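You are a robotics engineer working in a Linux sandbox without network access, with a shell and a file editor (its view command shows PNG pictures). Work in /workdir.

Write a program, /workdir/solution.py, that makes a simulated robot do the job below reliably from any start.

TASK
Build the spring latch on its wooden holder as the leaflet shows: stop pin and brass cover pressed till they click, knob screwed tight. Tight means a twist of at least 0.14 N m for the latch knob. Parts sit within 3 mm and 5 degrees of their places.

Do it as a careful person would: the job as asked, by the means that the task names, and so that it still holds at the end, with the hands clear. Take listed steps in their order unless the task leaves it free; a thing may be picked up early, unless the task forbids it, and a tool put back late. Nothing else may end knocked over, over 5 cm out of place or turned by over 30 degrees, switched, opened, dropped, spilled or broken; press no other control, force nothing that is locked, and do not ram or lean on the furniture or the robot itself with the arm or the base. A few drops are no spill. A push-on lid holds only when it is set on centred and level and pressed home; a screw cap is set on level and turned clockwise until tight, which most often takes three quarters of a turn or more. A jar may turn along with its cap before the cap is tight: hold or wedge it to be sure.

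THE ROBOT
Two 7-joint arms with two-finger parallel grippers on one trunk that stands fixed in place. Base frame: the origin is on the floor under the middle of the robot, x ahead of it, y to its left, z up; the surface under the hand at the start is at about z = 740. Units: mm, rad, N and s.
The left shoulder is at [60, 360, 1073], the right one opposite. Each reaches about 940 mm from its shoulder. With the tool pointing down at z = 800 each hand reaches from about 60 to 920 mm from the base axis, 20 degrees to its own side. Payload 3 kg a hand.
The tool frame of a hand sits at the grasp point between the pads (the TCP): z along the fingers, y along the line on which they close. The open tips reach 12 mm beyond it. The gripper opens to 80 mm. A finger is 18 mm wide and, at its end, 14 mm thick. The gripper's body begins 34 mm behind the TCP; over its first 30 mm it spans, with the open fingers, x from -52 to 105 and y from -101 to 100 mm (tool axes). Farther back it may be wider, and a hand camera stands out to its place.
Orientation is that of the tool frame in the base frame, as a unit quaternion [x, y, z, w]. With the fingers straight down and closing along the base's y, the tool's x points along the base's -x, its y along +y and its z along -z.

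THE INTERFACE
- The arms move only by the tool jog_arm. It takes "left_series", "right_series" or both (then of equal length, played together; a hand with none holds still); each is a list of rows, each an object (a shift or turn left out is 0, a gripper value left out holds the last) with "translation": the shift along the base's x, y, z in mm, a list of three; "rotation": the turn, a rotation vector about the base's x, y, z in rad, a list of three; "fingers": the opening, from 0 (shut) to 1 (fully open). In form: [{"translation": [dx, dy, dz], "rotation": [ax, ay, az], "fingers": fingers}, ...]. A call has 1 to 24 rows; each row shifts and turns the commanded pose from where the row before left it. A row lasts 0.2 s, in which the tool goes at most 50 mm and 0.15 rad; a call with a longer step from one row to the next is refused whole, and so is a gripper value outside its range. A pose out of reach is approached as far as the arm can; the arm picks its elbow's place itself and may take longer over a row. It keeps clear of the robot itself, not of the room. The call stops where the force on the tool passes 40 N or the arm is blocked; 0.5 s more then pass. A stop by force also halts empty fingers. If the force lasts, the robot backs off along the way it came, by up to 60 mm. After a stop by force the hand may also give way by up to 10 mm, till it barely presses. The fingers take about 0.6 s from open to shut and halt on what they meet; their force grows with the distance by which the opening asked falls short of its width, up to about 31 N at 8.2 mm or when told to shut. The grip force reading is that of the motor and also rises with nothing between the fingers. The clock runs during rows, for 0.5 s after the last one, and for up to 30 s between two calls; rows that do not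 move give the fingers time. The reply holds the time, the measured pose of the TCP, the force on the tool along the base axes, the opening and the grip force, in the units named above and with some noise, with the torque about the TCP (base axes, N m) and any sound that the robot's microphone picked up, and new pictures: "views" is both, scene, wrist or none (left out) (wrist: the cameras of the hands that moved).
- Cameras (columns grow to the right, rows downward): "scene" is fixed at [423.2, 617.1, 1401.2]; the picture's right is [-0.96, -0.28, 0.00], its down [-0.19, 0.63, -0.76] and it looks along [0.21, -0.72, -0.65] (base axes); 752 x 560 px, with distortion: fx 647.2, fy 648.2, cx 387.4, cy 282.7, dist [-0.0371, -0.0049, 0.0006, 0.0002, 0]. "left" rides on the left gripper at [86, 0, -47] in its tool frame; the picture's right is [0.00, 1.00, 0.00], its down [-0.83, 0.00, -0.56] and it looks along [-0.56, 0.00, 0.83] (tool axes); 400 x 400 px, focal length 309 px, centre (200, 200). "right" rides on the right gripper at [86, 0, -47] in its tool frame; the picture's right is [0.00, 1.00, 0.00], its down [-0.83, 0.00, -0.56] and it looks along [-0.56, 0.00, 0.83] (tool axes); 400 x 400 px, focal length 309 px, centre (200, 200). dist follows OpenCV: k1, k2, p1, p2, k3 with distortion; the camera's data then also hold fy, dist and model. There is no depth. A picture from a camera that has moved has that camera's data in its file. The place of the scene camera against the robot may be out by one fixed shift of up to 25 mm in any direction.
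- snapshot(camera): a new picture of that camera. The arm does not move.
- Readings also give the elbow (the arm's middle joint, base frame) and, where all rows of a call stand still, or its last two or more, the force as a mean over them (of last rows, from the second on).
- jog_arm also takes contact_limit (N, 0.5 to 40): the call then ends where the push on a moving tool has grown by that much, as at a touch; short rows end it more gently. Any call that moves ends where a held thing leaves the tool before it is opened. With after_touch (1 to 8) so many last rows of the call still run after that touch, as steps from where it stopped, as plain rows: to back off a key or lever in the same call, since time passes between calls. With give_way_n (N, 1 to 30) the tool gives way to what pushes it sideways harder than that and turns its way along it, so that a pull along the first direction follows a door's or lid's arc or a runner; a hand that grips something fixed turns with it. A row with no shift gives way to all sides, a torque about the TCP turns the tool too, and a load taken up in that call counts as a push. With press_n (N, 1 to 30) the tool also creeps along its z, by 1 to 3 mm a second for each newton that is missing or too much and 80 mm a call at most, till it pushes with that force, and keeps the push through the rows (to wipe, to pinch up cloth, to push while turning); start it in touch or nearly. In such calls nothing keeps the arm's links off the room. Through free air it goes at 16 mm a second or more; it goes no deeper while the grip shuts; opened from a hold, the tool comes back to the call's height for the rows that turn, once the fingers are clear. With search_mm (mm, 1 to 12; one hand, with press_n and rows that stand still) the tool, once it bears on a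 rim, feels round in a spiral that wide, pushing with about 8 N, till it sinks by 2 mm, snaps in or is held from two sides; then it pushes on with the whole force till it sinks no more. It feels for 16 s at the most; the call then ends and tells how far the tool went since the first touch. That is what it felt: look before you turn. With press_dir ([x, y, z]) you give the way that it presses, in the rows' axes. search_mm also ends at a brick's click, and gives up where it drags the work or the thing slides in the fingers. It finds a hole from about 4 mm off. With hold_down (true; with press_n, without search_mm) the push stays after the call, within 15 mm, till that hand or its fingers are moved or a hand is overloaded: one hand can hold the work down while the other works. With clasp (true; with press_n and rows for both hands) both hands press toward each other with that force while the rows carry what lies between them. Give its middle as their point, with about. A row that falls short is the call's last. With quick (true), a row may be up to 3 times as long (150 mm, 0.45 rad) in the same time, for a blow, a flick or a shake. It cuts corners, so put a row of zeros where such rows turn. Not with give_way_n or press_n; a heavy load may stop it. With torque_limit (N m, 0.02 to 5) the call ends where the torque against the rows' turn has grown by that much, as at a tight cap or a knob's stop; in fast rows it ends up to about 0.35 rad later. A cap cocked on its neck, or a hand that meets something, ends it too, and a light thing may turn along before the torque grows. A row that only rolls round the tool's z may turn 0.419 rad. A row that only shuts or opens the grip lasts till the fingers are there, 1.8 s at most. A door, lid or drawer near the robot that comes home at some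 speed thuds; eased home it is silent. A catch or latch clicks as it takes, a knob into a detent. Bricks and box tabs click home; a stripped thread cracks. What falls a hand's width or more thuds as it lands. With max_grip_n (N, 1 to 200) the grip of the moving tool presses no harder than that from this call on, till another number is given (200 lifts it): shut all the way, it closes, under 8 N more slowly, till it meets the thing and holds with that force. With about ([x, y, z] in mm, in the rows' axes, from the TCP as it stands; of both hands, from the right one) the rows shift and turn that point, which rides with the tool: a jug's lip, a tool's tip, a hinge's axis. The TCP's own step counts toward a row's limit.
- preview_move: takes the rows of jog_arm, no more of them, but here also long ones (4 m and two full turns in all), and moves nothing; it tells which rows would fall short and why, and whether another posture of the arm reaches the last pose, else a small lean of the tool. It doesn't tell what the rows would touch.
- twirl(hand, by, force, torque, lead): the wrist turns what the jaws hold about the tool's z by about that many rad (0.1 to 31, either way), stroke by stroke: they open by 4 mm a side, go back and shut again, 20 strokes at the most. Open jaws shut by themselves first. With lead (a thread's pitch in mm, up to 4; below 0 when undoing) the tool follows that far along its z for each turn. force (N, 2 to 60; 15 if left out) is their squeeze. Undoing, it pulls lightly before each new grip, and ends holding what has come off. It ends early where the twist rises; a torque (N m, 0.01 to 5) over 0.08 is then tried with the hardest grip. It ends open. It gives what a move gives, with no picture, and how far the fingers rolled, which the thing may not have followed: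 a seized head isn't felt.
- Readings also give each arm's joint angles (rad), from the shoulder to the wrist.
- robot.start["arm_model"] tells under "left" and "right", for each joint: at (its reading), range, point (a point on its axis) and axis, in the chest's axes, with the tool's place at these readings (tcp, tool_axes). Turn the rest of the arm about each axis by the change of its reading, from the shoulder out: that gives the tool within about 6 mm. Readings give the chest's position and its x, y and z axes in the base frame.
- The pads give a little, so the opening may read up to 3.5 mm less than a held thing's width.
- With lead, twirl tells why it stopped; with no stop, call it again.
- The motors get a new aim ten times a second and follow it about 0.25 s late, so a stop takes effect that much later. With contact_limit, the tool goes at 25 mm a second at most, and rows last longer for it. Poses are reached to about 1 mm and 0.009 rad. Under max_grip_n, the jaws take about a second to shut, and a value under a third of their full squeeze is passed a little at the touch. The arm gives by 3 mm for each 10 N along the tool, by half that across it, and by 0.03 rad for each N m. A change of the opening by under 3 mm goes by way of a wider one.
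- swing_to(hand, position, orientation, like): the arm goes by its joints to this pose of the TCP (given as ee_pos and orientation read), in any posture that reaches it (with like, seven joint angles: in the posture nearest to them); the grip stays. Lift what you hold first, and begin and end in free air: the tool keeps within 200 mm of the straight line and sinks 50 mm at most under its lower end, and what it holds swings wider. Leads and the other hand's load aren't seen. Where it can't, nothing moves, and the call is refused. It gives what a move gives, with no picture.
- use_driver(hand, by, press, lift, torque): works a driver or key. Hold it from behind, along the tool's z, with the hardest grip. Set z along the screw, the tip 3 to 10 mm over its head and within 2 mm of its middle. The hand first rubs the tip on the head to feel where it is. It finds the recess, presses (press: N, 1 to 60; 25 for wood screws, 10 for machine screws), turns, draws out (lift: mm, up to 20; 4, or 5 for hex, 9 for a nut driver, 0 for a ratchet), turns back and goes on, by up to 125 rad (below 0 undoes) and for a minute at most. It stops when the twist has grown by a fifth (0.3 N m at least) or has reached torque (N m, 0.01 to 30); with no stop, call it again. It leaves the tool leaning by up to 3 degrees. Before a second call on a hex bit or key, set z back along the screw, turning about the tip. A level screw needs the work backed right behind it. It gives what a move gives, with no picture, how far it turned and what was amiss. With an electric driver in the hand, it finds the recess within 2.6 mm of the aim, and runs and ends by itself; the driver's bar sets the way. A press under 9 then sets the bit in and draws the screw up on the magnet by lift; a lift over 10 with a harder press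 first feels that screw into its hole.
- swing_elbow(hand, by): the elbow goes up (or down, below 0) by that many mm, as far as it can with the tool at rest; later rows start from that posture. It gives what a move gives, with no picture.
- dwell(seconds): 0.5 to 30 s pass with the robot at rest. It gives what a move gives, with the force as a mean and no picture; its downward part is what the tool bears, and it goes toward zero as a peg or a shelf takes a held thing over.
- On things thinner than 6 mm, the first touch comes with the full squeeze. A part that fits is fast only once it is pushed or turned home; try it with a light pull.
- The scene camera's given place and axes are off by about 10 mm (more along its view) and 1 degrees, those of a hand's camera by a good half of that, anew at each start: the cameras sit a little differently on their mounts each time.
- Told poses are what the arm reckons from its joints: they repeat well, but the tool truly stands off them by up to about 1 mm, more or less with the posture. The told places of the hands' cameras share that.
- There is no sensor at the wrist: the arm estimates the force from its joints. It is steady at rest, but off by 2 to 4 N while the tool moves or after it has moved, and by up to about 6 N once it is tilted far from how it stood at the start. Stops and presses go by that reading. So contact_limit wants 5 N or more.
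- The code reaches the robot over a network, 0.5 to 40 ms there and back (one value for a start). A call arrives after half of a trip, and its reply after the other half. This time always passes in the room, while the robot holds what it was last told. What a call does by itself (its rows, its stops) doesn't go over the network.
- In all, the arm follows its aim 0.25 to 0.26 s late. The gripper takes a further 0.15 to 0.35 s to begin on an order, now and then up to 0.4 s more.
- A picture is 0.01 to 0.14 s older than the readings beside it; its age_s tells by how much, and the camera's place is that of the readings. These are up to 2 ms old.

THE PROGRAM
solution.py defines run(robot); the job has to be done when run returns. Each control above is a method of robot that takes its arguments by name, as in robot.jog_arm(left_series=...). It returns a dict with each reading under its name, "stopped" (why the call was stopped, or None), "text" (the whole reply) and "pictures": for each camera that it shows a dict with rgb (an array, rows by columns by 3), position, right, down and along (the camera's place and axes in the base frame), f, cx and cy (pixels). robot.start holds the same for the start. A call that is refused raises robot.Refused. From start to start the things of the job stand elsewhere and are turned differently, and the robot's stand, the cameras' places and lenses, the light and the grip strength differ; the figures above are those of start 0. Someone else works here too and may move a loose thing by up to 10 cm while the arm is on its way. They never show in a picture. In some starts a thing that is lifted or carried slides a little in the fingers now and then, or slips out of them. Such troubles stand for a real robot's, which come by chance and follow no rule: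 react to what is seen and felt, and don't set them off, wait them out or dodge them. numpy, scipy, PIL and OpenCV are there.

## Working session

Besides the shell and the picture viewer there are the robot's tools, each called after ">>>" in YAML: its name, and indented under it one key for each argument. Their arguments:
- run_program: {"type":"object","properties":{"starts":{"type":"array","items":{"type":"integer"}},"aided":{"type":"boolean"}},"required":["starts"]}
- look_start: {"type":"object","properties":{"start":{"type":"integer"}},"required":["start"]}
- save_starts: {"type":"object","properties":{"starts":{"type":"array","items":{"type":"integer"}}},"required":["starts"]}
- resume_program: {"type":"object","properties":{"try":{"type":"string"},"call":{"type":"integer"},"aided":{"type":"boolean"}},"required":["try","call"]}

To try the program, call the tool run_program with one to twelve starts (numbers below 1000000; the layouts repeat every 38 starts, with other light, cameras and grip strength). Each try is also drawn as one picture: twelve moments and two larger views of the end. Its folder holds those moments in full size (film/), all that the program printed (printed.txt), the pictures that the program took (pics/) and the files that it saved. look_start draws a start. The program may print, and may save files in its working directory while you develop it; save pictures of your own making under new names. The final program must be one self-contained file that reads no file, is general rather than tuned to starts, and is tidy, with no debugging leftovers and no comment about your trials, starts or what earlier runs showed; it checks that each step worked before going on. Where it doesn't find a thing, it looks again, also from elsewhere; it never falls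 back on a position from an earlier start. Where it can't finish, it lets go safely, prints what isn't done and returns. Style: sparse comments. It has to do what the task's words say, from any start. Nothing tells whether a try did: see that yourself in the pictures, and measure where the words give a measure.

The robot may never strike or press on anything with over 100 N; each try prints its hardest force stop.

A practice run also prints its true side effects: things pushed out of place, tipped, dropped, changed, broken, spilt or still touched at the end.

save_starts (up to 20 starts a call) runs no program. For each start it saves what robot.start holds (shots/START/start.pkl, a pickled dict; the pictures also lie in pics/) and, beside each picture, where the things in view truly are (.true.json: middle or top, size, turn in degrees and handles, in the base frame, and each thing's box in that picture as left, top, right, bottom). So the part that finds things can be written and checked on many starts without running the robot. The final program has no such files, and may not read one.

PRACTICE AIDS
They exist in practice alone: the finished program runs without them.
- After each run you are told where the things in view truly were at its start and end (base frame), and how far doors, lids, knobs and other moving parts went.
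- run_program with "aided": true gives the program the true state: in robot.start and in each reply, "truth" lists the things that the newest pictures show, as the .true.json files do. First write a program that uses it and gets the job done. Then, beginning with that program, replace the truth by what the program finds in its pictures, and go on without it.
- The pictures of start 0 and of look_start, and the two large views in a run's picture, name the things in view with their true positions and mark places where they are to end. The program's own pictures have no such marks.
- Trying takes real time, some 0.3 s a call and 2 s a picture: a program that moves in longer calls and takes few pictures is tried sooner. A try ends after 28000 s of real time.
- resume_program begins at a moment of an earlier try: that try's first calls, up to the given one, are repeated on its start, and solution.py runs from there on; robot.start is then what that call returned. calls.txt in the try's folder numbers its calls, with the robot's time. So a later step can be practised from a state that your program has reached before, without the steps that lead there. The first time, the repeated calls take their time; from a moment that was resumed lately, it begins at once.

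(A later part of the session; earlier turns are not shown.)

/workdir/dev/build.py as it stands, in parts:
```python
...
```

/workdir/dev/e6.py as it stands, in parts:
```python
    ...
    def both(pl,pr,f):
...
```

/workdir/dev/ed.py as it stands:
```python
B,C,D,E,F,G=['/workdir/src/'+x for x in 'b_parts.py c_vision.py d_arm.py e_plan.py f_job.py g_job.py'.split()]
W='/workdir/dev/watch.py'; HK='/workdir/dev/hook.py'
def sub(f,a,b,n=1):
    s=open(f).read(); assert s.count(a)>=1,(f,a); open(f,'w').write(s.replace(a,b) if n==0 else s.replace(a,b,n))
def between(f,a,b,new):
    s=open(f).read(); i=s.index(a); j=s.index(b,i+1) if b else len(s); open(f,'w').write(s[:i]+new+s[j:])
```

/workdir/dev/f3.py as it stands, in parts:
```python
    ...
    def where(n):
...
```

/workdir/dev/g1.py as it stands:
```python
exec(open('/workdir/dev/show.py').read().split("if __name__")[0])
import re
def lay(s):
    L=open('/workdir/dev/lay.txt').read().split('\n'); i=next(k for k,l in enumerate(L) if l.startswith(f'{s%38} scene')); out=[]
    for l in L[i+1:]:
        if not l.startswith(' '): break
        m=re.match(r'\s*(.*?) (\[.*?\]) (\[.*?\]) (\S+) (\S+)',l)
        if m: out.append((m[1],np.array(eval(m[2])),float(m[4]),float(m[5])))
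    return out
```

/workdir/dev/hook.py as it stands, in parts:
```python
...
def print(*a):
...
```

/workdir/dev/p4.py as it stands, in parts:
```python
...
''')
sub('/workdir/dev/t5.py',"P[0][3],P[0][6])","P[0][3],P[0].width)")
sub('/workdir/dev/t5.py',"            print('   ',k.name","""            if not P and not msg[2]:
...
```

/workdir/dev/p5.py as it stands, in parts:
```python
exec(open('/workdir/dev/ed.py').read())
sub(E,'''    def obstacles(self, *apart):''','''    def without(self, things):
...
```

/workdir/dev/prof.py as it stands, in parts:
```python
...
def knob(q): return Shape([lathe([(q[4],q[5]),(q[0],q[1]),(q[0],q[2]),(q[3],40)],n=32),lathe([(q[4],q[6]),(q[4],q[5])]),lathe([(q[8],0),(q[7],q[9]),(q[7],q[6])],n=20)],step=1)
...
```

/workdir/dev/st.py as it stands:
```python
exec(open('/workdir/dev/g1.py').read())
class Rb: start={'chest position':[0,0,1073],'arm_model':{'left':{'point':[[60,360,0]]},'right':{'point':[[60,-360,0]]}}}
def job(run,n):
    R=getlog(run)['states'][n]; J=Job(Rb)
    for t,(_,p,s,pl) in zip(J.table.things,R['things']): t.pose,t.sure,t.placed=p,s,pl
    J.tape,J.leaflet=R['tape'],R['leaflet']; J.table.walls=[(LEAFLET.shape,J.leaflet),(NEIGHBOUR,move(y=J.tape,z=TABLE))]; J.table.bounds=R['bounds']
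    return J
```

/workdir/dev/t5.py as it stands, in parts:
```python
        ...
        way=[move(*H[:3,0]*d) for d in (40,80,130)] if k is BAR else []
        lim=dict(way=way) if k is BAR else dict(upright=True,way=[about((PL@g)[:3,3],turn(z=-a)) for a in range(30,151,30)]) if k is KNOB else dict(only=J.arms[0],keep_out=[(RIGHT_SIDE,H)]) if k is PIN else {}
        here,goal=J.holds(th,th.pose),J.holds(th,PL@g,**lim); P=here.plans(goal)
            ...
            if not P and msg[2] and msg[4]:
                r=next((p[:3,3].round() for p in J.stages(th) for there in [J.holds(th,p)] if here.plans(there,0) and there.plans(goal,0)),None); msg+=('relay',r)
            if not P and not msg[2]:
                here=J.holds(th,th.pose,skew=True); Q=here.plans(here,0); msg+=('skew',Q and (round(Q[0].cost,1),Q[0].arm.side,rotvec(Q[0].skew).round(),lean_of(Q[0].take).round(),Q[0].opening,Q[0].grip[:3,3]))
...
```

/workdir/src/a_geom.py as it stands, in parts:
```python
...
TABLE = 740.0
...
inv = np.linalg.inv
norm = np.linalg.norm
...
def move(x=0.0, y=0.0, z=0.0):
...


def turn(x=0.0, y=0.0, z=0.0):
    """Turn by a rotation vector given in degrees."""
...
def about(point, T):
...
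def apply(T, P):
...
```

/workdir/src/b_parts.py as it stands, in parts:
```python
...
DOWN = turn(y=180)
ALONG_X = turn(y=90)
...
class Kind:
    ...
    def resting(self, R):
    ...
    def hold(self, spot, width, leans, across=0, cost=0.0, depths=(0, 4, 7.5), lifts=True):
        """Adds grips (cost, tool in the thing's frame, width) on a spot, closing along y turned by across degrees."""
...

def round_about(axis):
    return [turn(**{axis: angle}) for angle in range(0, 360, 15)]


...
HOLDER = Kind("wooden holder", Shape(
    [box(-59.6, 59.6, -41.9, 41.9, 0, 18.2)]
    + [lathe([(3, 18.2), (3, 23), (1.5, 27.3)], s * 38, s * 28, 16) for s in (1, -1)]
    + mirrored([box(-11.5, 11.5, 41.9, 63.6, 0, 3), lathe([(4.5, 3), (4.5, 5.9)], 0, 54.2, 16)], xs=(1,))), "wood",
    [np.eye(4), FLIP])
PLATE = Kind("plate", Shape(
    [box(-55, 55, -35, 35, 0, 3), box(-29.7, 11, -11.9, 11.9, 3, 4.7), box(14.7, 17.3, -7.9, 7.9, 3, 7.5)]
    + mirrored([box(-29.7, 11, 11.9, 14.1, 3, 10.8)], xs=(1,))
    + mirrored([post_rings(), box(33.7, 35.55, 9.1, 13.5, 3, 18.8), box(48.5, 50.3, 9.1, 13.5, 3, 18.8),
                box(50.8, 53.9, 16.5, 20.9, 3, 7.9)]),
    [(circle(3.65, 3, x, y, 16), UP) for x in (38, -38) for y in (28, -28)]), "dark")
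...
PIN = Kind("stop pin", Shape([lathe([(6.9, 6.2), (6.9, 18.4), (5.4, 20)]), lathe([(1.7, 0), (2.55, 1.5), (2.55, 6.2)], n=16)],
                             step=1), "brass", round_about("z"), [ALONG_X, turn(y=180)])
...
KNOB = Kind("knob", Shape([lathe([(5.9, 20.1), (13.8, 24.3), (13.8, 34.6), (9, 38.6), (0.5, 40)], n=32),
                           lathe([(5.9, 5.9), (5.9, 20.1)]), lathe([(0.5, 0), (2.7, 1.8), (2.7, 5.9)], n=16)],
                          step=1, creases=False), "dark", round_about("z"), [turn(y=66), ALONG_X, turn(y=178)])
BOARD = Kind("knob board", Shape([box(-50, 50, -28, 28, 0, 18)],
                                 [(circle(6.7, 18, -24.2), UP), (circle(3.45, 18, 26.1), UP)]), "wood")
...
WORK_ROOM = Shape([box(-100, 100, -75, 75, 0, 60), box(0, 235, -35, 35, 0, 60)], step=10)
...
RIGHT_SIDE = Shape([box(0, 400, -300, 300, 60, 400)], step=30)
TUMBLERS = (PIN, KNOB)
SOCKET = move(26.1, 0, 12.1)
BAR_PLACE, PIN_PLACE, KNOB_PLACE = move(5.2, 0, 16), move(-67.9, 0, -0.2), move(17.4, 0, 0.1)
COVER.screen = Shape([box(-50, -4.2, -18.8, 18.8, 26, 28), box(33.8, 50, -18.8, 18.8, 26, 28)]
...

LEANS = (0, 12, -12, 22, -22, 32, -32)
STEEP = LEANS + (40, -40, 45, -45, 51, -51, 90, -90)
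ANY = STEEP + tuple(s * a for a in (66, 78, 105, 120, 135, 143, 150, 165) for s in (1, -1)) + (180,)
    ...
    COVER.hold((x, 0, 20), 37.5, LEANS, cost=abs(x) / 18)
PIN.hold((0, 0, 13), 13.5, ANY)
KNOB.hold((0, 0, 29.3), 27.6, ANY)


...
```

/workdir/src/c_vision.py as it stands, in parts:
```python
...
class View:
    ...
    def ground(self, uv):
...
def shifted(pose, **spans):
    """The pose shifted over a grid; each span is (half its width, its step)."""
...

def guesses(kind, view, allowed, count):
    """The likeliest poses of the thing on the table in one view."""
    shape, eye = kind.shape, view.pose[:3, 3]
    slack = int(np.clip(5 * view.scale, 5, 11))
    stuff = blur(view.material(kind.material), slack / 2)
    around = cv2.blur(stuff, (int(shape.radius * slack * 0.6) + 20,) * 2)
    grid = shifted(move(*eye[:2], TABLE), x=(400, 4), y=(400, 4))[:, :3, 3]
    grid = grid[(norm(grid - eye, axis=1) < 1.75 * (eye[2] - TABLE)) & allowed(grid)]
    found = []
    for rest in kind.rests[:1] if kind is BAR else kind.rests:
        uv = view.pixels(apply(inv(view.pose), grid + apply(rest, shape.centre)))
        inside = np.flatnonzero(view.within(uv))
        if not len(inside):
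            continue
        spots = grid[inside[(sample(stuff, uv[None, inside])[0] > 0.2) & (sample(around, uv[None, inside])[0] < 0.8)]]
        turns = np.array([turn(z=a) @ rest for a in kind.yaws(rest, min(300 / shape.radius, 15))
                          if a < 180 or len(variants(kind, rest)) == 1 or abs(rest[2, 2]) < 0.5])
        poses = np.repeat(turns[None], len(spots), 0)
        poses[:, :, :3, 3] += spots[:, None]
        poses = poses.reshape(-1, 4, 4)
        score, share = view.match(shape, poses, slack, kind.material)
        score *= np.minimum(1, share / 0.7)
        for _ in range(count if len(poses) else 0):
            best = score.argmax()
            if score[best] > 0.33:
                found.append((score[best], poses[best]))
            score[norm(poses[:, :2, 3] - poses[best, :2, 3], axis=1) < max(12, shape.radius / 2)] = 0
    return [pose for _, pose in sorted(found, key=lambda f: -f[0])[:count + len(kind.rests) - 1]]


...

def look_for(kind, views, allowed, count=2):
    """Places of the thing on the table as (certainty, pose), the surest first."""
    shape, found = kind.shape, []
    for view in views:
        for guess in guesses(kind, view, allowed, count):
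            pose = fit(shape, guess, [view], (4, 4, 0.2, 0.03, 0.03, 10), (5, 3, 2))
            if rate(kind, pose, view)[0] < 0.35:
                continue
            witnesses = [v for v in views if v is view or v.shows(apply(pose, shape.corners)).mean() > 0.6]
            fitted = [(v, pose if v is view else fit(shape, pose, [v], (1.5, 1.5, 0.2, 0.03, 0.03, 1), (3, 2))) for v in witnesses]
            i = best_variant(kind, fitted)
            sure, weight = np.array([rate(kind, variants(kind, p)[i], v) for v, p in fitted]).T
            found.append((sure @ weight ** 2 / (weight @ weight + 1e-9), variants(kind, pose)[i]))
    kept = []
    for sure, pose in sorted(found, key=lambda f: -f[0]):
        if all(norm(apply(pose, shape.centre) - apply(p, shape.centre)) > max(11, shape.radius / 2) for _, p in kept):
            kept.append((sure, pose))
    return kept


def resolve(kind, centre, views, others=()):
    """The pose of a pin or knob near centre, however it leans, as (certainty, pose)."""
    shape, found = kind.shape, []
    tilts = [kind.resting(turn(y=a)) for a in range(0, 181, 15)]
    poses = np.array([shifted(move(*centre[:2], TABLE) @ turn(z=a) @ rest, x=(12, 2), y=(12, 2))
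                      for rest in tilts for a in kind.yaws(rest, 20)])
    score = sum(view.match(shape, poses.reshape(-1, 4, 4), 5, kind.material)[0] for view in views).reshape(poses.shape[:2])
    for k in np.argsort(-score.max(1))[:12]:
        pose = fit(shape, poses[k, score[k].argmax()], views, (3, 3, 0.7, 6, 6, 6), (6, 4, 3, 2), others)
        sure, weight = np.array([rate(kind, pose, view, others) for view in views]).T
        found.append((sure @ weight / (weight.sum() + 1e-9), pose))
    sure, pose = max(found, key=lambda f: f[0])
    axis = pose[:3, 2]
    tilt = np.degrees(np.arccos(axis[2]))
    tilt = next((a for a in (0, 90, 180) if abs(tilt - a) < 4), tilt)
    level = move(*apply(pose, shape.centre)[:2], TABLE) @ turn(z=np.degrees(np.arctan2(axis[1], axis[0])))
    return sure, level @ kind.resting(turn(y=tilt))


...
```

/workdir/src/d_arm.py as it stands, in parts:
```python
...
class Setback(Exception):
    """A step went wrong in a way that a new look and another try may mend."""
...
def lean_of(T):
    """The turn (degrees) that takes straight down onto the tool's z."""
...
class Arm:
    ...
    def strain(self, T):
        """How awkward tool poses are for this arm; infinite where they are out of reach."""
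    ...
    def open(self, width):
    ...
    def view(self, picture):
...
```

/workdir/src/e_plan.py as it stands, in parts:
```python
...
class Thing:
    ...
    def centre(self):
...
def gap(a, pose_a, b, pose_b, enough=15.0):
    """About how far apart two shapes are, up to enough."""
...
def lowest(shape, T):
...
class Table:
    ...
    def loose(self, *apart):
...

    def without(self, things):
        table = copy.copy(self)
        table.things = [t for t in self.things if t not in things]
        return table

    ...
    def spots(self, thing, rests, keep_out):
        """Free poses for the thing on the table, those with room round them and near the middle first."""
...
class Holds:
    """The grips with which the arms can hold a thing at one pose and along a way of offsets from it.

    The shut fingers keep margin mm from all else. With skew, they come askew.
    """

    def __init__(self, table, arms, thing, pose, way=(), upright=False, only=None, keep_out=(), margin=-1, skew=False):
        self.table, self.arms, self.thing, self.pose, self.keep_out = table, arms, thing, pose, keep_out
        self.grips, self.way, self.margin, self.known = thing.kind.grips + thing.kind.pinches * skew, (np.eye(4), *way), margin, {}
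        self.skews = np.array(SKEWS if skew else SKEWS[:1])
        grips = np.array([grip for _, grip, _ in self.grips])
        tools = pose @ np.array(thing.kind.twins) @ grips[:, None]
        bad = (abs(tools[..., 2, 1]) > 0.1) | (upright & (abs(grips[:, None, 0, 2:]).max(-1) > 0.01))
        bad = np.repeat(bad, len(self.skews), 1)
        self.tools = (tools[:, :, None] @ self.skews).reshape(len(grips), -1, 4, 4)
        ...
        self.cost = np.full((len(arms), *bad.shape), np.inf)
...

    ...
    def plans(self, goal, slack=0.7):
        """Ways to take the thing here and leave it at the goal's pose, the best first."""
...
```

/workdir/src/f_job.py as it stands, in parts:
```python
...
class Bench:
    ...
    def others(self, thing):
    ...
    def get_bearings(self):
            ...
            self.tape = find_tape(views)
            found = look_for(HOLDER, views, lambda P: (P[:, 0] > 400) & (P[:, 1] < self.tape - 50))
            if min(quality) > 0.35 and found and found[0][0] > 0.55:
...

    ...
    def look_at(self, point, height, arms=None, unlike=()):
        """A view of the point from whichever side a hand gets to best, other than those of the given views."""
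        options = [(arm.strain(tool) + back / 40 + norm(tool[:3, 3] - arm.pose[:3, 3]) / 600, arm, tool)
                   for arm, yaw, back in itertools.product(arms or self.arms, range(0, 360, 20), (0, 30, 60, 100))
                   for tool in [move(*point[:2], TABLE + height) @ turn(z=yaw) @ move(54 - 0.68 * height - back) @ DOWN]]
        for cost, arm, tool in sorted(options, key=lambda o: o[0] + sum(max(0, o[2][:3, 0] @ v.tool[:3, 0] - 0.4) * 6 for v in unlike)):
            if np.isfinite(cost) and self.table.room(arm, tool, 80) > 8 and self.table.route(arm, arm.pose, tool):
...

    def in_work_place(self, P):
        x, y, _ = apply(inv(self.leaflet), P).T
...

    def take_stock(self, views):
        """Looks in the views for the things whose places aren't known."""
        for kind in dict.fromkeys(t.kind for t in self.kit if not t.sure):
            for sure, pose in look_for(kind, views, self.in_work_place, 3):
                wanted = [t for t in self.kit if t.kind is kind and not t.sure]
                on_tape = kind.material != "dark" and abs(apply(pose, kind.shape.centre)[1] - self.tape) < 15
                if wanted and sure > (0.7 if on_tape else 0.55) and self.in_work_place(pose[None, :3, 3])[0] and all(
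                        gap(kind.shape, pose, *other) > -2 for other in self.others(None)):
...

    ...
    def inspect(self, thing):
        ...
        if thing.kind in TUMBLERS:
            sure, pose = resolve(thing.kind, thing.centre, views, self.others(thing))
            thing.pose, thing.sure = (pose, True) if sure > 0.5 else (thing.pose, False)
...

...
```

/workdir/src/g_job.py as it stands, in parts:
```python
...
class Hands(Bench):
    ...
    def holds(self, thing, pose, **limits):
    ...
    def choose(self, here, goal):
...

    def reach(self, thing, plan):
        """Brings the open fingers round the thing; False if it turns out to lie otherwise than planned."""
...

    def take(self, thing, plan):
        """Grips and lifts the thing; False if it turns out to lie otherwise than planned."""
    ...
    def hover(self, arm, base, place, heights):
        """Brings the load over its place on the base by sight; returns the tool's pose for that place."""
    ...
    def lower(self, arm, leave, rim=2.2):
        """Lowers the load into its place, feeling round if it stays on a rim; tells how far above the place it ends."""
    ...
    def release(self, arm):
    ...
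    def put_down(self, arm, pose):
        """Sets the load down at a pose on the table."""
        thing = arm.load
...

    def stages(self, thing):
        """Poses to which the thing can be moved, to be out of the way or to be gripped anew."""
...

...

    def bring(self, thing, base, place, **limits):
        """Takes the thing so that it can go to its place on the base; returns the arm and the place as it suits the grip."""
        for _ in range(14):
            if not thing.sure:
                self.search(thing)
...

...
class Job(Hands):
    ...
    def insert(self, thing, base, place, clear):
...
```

View /workdir/dev/v.png

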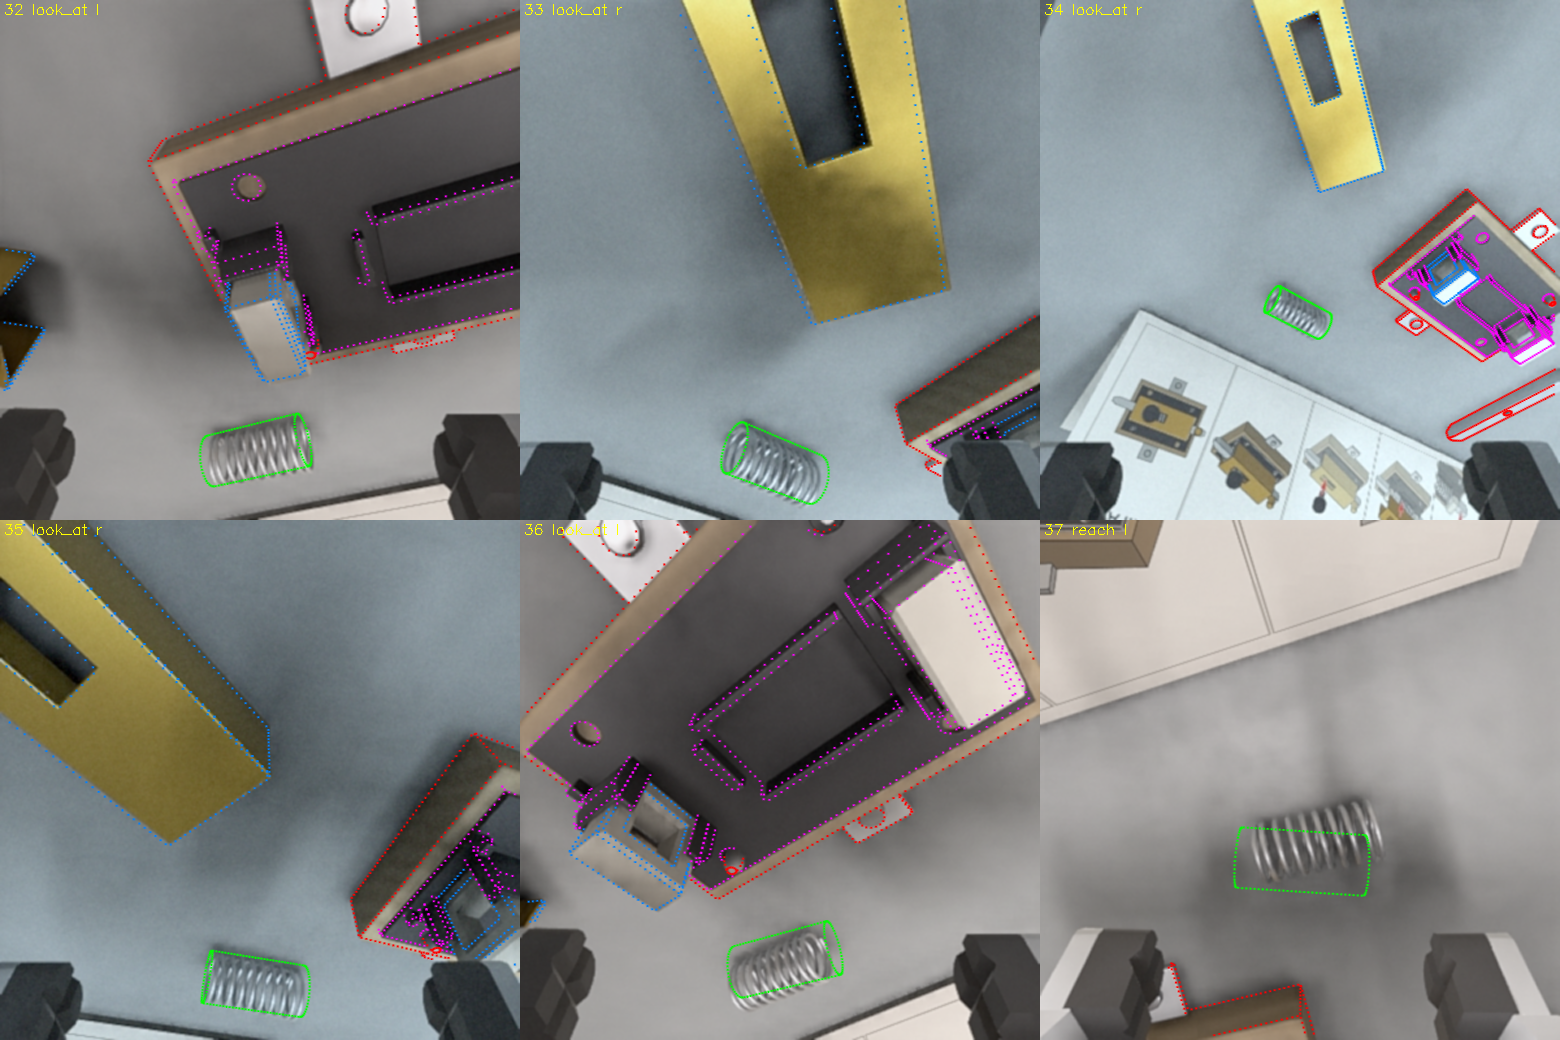

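```bash
cd /workdir; cat > /tmp/e.py <<'EOF'
exec(open('/workdir/dev/ed.py').read())
sub(B,"PIN.hold((0, 0, 13), 13.5, ANY)\n","PIN.hold((0, 0, 13), 13.5, ANY)\nPIN.hold((0, 0, 13.5), 13.5, (40, -40, 43, -43, 46, -46, 90, -90), cost=0.5, depths=(9,))\n")
sub(B,"SOCKET = move(26.1, 0, 12.1)\n","STANDS = {KNOB: [move(26.1, 0, 12.1)], PIN: [move(0, y, 18) for y in (0, 14, -14)]}\n")
sub(C,'def guesses(kind, view, allowed, count):\n    """The likeliest poses of the thing on the table in one view."""','def guesses(kind, view, ground, count):\n    """The likeliest poses of the thing in one view; ground(points) tells how high it would lie, or NaN."""')
sub(C,"    grid = grid[(norm(grid - eye, axis=1) < 1.75 * (eye[2] - TABLE)) & allowed(grid)]","    grid[:, 2] = ground(grid)\n    grid = grid[norm(grid - eye, axis=1) < 1.75 * (eye[2] - TABLE)]")
sub(C,"def look_for(kind, views, allowed, count=2)","def look_for(kind, views, ground, count=2)")
sub(C,"guesses(kind, view, allowed, count):\n            pose","guesses(kind, view, ground, count):\n            pose")
sub(C,"def resolve(kind, centre, views, others=()):","def resolve(kind, centre, floor, views, others=()):")
sub(C,"shifted(move(*centre[:2], TABLE) @ turn(z=a) @ rest","shifted(move(*centre[:2], floor) @ turn(z=a) @ rest")
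sub(C,"shape.centre)[:2], TABLE) @ turn","shape.centre)[:2], floor) @ turn")
sub(E,'    def without(self','''    def floor(self, P):
        """The height of what a thing at each of these points would lie on."""
        z = np.full(len(P), TABLE)
        for thing in self.things:
            if thing.sure and (thing.kind is BOARD or thing.placed and thing.kind in (HOLDER, PLATE)):
                x, y, top = thing.shape.solids[0].max((0, 1))
                z[(abs(apply(inv(thing.pose), P)[:, :2]) < (x, y)).all(1)] = thing.pose[2, 3] + top
        return z

    def without(self''')
sub(F,"lambda P: (P[:, 0] > 400) & (P[:, 1] < self.tape - 50))","lambda P: np.where((P[:, 0] > 400) & (P[:, 1] < self.tape - 50), TABLE, np.nan))")
between(F,"    def in_work_place","    def take_stock",'''    def ground(self, P):
        """The floor's height at points within the work place, NaN at others."""
        x, y, _ = apply(inv(self.leaflet), P).T
        inside = (P[:, 0] > 330) & (P[:, 0] < 980) & (P[:, 1] < self.tape + 30) & ((y < 15) | (abs(x) > 210))
        return np.where(inside, self.table.floor(P), np.nan)

''')
sub(F,"look_for(kind, views, self.in_work_place, 3)","look_for(kind, views, self.ground, 3)")
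sub(F,"self.in_work_place(pose[None, :3, 3])[0] and all(","self.ground(pose[None, :3, 3])[0] > 0 and all(")
sub(F,"resolve(thing.kind, thing.centre, views,","resolve(thing.kind, thing.centre, self.table.floor(thing.centre[None])[0], views,")
between(F,"        options = [(arm.strain(tool) + back","        for cost, arm, tool in sorted",'''        spot = move(*point[:2], self.table.floor(point[None])[0] * (arms is None) or TABLE)
        options = [(arm.strain(tool) + back / 15 + norm(tool[:3, 3] - arm.pose[:3, 3]) / 600, arm, tool)
                   for arm, yaw in itertools.product(arms or self.arms, range(0, 360, 20))
                   for back, lean in ((0, 0), (30, 0), (60, 0), (100, 0), (0, 15), (0, 30), (0, 42), (-30, 42))
                   for tool in [spot @ turn(z=yaw) @ turn(y=lean) @ move(54 - 0.68 * height - back, 0, height) @ DOWN]]
''')
sub(F,"spot = move(*point[:2], self.table.floor(point[None])[0] * (arms is None) or TABLE)","spot = move(*point[:2], max(TABLE, point[2] - 14))")
sub(F,"back / 15","abs(back) / 15")
between(G,"    def stages(self","    def bring(self",'''    def plan_relay(self, here, rests, goals):
        """A way to a free spot on the table: if possible, one from which the thing gets to one of the goals."""
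        thing, options = here.thing, []
        for pose in self.table.spots(thing, rests, [(WORK_ROOM, self.holder.pose)]) if here.possible else ():
            there = self.holds(thing, pose)
            if here.plans(there, 0):
                if not goals or any(there.plans(goal, 0) for goal in goals):
                    options.insert(0, there)
                    break
                if norm(pose[:3, 3] - thing.pose[:3, 3]) > 40 or thing.pose[2, 2] < -0.5 and thing.kind in TUMBLERS:
                    options.append(there)
        return self.choose_among(here, options[:4])

    def shift(self, thing, *goals):
        """Moves the thing to be out of the way or to be gripped anew. A leaning hand can stand it up on the board only."""
        kind, board, here = thing.kind, self.kit[0], self.holds(thing, thing.pose)
        tumbled, rests, stands = kind in TUMBLERS and thing.pose[2, 2] < 0.99, kind.rests[:1], []
        if (tumbled or kind is KNOB) and board.sure:
            stands = [self.holds(thing, pose) for pose in board.pose @ STANDS[kind] if abs(pose - thing.pose)[:3, 2:].max() > 4
                      and all(gap(thing.shape, pose, t.shape, t.pose) > 3 for t in self.table.loose(thing))]
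        if tumbled:
            goals, rests = goals + tuple(stands), kind.rests[:-1] + [kind.resting(turn(y=105))]
        plan = self.choose_among(here, stands) or self.plan_relay(here, rests, goals)
        if plan and self.take(thing, plan):
            arm, pose = plan.arm, plan.leave @ inv(plan.grip)
            if kind is KNOB and lowest(thing.shape, pose) > TABLE + 5:
                place = inv(board.pose) @ pose
                if self.lower(arm, self.hover(arm, board, place, (30, 10)), 3) > 3:
                    raise Setback("the knob didn't go into its board")
                self.release(arm)
                thing.pose, thing.known = board.pose @ place, True
            else:
                self.put_down(arm, pose)
        return bool(plan)

''')
sub(G,"    def reach(self",'''    def choose_among(self, here, goals):
        return next(filter(None, (self.choose(here, goal) for goal in goals)), None)

    def reach(self''')
sub(G,'"""Sets the load down at a pose on the table."""','"""Sets the load down at a pose on the table or the board."""')
sub(G,"for _ in range(14):\n            if not thing.sure:","for _ in range(12):\n            if not thing.sure:")
EOF
python /tmp/e.py; cat > dev/h2.py <<'EOF'
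exec(open('/workdir/dev/st.py').read())
def sim(J,t,goalf,n=5):
    for i in range(n):
        t0=time.time(); goal=goalf(); here=J.holds(t,t.pose); P=here.plans(goal)
        if P: print('   direct',P[0].arm.side,round(P[0].cost,1),lean_of(P[0].leave).round()); return
        J.last=None
        ok=J.shift(t,goal)
        print('   shift',ok,J.last and (J.last.arm.side,round(J.last.cost,1),norm(lean_of(J.last.take)).round(),norm(lean_of(J.last.leave)).round(),J.last.opening),t.centre.round(),round(np.degrees(np.arccos(t.pose[2,2]))),round(time.time()-t0,1))
        if not ok: return
        if 100<np.degrees(np.arccos(t.pose[2,2]))<110: t.pose=move(*t.centre[:2],740)@turn(z=np.degrees(np.arctan2(t.pose[1,2],t.pose[0,2])))@t.kind.resting(ALONG_X)
Job.choose=lambda J,here,goal:next(iter(here.plans(goal)),None)
def tk(J,t,p): J.last=p; t.pose=p.leave@inv(p.grip); return False
Job.take=tk
for run in sys.argv[1].split(','):
    J=job(run,6); _,plate,cover,bar,knob,_,_,pin,_=J.kit; H=J.holder.pose; c=pin.centre; p0=pin.pose
    for tilt,yaw in ((90,0),(90,100),(90,200),(180,0)):
        pin.pose=move(*c[:2],740)@turn(z=yaw)@PIN.resting(turn(y=tilt)); print(run,'pin',c.round(),tilt,yaw)
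        sim(J,pin,lambda:J.holds(pin,bar.pose@PIN_PLACE,only=J.arms[0],keep_out=[(RIGHT_SIDE,H)],margin=1.2))
    pin.pose=bar.pose@PIN_PLACE; pin.placed=True; cover.pose=plate.pose@move(z=3); cover.placed=True; c=knob.centre
    way=[about((bar.pose@KNOB_PLACE)[:3,3],turn(z=-a)) for a in range(30,151,30)]
    for tilt,yaw in ((66,0),(90,100),(178,0)):
        knob.pose=move(*c[:2],740)@turn(z=yaw)@KNOB.resting(turn(y=tilt)); print(run,'knob',c.round(),tilt,yaw)
        sim(J,knob,lambda:J.holds(knob,bar.pose@KNOB_PLACE,way=way,upright=True))
EOF
timeout 550 python dev/h2.py 036_start5,036_start11
```

```text
036_start5 pin [ 666. -385.  750.] 90 0
   shift True ('right', np.float64(11.9), np.float64(47.0), np.float64(43.0), 25.5) [ 521. -315.  768.] 0 0.1
   direct left 9.1 [-40.  -0.  -0.]
036_start5 pin [ 666. -385.  750.] 90 100
   shift True ('right', np.float64(2.2), np.float64(0.0), np.float64(0.0), 25.5) [568.  38. 747.] 90 0.2
   shift True ('left', np.float64(10.6), np.float64(50.0), np.float64(40.0), 25.5) [ 521. -315.  768.] 0 0.2
   direct left 9.1 [-40.  -0.  -0.]
036_start5 pin [ 666. -385.  750.] 90 200
   shift True ('right', np.float64(2.4), np.float64(0.0), np.float64(0.0), 25.5) [568.  38. 747.] 90 0.2
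   shift True ('left', np.float64(10.6), np.float64(50.0), np.float64(40.0), 25.5) [ 521. -315.  768.] 0 0.1
   direct left 9.1 [-40.  -0.  -0.]
036_start5 pin [ 666. -385.  750.] 180 0
   shift False None [ 666. -385.  750.] 180 0.8
036_start5 knob [ 583. -318.  760.] 66 0
   shift True ('right', np.float64(5.8), np.float64(21.0), np.float64(45.0), 39.6) [ 521. -341.  772.] 0 0.5
   direct right 1.6 [ 0. -0.  0.]
036_start5 knob [ 583. -318.  760.] 90 100
   shift True ('right', np.float64(9.8), np.float64(45.0), np.float64(45.0), 33.6) [ 521. -341.  772.] 0 0.1
   direct right 1.6 [ 0. -0.  0.]
036_start5 knob [ 583. -318.  760.] 178 0
   shift True ('right', np.float64(6.9), np.float64(43.0), np.float64(30.0), 39.6) [508. -22. 757.] 105 1.7
   shift True ('right', np.float64(7.5), np.float64(45.0), np.float64(45.0), 39.6) [ 521. -341.  772.] 0 0.1
   direct right 1.6 [ 0. -0.  0.]
036_start11 pin [ 820. -188.  750.] 90 0
   shift True ('right', np.float64(3.4), np.float64(0.0), np.float64(0.0), 25.5) [569.  95. 747.] 90 0.1
   shift True ('left', np.float64(12.2), np.float64(47.0), np.float64(43.0), 19.5) [ 569. -115.  768.] 0 0.1
   direct left 2.6 [0. 0. 0.]
036_start11 pin [ 820. -188.  750.] 90 100
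   shift True ('right', np.float64(3.4), np.float64(0.0), np.float64(0.0), 25.5) [569.  95. 747.] 90 0.1
   shift True ('left', np.float64(12.2), np.float64(47.0), np.float64(43.0), 19.5) [ 569. -115.  768.] 0 0.1
   direct left 2.6 [0. 0. 0.]
036_start11 pin [ 820. -188.  750.] 90 200
   shift True ('right', np.float64(11.4), np.float64(50.0), np.float64(40.0), 25.5) [ 569. -115.  768.] 0 0.1
   direct left 2.6 [0. 0. 0.]
036_start11 pin [ 820. -188.  750.] 180 0
   shift False None [ 820. -188.  750.] 180 0.6
036_start11 knob [606. 280. 760.] 66 0
   shift True ('left', np.float64(6.0), np.float64(21.0), np.float64(45.0), 39.6) [ 569. -141.  772.] 0 0.4
   direct right 1.9 [0. 0. 0.]
036_start11 knob [606. 280. 760.] 90 100
   shift True ('left', np.float64(7.8), np.float64(45.0), np.float64(45.0), 39.6) [ 569. -141.  772.] 0 0.1
   direct right 1.9 [0. 0. 0.]
036_start11 knob [606. 280. 760.] 178 0
   shift True ('left', np.float64(7.0), np.float64(43.0), np.float64(30.0), 39.6) [559.   5. 757.] 105 1.3
   shift True ('left', np.float64(8.1), np.float64(45.0), np.float64(45.0), 39.6) [ 569. -141.  772.] 0 0.1
   direct right 1.9 [0. 0. 0.]
```

```bash
cd /workdir; cat > /tmp/e.py <<'EOF'
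exec(open('/workdir/dev/ed.py').read())
sub(B,"(40, -40, 43, -43, 46, -46, 90, -90), cost=0.5, depths=(9,))","LEANS[1:] + both(40, 43, 46, 90, 134, 140), cost=0.5, depths=(9,))")
between(B,"LEANS = (0","SKEWS",'''LEANS = (0,) + both(12, 22, 32)
STEEP = LEANS + both(40, 45, 51, 90)
ANY = STEEP + both(66, 78, 105, 120, 135, 143, 150, 165) + (180,)
''')
sub(B,"def round_about",'''def both(*angles):
    return angles + tuple(-a for a in angles)


def round_about''')
sub(G,"[kind.resting(turn(y=105))]","[kind.resting(turn(y=tilt)) for tilt in (105, 118)]")
sub(E,"way=(), upright=False, only","way=(), lean=90, only")
sub(E,"        bad = (abs(tools[..., 2, 1]) > 0.1) | (upright & (abs(grips[:, None, 0, 2:]).max(-1) > 0.01))","        bad = (abs(tools[..., 2, 1]) > 0.1) | (-tools[..., 2, 2] < np.cos(np.radians(lean + 3)))\n        bad |= (not lean) & (abs(grips[:, None, 0, 3]) > 0.01)")
sub(E,"    The shut fingers keep margin mm from all else. With skew, they come askew.","    The hand leans by so many degrees at most; with 0 it is also centred. The shut fingers keep margin mm from\n    all else. With skew, they come askew.")
sub(G,"upright=True","lean=0")
sub(G,"margin=1.2)","lean=33, margin=1.2)")
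sub('/workdir/dev/h2.py',"upright=True","lean=0"); sub('/workdir/dev/h2.py',"margin=1.2","margin=1.2,lean=33")
sub('/workdir/dev/h2.py',"((90,0),(90,100),(90,200),(180,0))","((90,200),(180,0))"); sub('/workdir/dev/h2.py',"((66,0),(90,100),(178,0))","((0,0),)")
sub('/workdir/dev/h2.py',"[2,2]))<110","[2,2]))<120")
sub('/workdir/dev/t5.py',"upright=True","lean=0"); sub('/workdir/dev/t5.py',"keep_out=[(RIGHT_SIDE,H)])","keep_out=[(RIGHT_SIDE,H)],margin=1.2,lean=33)")
between('/workdir/dev/t5.py',"                r=next((p","            if not P and not msg[2]","                msg+=('relay',)\n")
EOF
python /tmp/e.py; timeout 550 python dev/h2.py 036_start5,036_start11,036_start25 | sed 's/np.float64//g'; python dev/t5.py "[9,10]" | cut -c1-150; python dev/build.py
```

```text
036_start5 pin [ 666. -385.  750.] 90 200
   shift True ('right', (2.4), (0.0), (0.0), 25.5) [568.  38. 747.] 90 0.2
   shift True ('left', (10.6), (50.0), (40.0), 25.5) [ 521. -315.  768.] 0 0.1
   direct left 5.7 [-11.  -3.  -0.]
036_start5 pin [ 666. -385.  750.] 180 0
   shift True ('right', (7.4), (46.0), (16.0), 25.5) [568.  38. 750.] 118 1.3
   shift True ('right', (2.2), (0.0), (0.0), 25.5) [568.  38. 747.] 90 0.2
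   shift True ('left', (10.6), (50.0), (40.0), 25.5) [ 521. -315.  768.] 0 0.1
   direct left 5.7 [-11.  -3.  -0.]
036_start5 knob [ 583. -318.  760.] 0 0
   direct right 1.7 [ 0. -0.  0.]
036_start11 pin [ 820. -188.  750.] 90 200
   shift True ('right', (11.4), (50.0), (40.0), 25.5) [ 569. -115.  768.] 0 0.1
   direct left 2.6 [0. 0. 0.]
036_start11 pin [ 820. -188.  750.] 180 0
   shift True ('right', (7.7), (46.0), (16.0), 25.5) [569.  95. 750.] 118 1.3
   shift True ('left', (12.2), (47.0), (43.0), 19.5) [ 569. -115.  768.] 0 0.1
   direct left 2.6 [0. 0. 0.]
036_start11 knob [606. 280. 760.] 0 0
   direct left 1.8 [0. 0. 0.]
036_start25 pin [ 676. -380.  750.] 90 200
   shift True ('right', (2.3), (0.0), (0.0), 25.5) [565.  -7. 747.] 90 0.2
   shift True ('right', (11.3), (47.0), (43.0), 25.5) [ 570. -315.  768.] 0 0.1
   direct left 7.4 [-21.  -6.  -0.]
036_start25 pin [ 676. -380.  750.] 180 0
   shift True ('right', (7.5), (46.0), (16.0), 25.5) [565.  -7. 750.] 118 1.2
   shift True ('right', (11.3), (47.0), (43.0), 25.5) [ 570. -315.  768.] 0 0.1
   direct left 7.4 [-21.  -6.  -0.]
036_start25 knob [ 546. -127.  751.] 0 0
   direct right 1.7 [ 0. -0.  0.]
9 [ 758. -118.] [ 959. -154.] -96
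    plate [838.   3.] -72 ('NONE', 'take', True, 'goal', True, 'relay') 0.1
    stop pin [ 844. -199.] -143 ('NONE', 'take', True, 'goal', True, 'relay') 0.9
10 [ 755. -117.] [ 948. -141.] -98
    plate [763.  77.] 110 ('NONE', 'take', True, 'goal', True, 'relay') 0.0
    bar [551. -80.] 78 ('NONE', 'take', True, 'goal', False, ['cover', 'knob', 'stop pin']) 0.0
    stop pin [ 895. -213.] -148 ('NONE', 'take', True, 'goal', True, 'relay') 0.7
```

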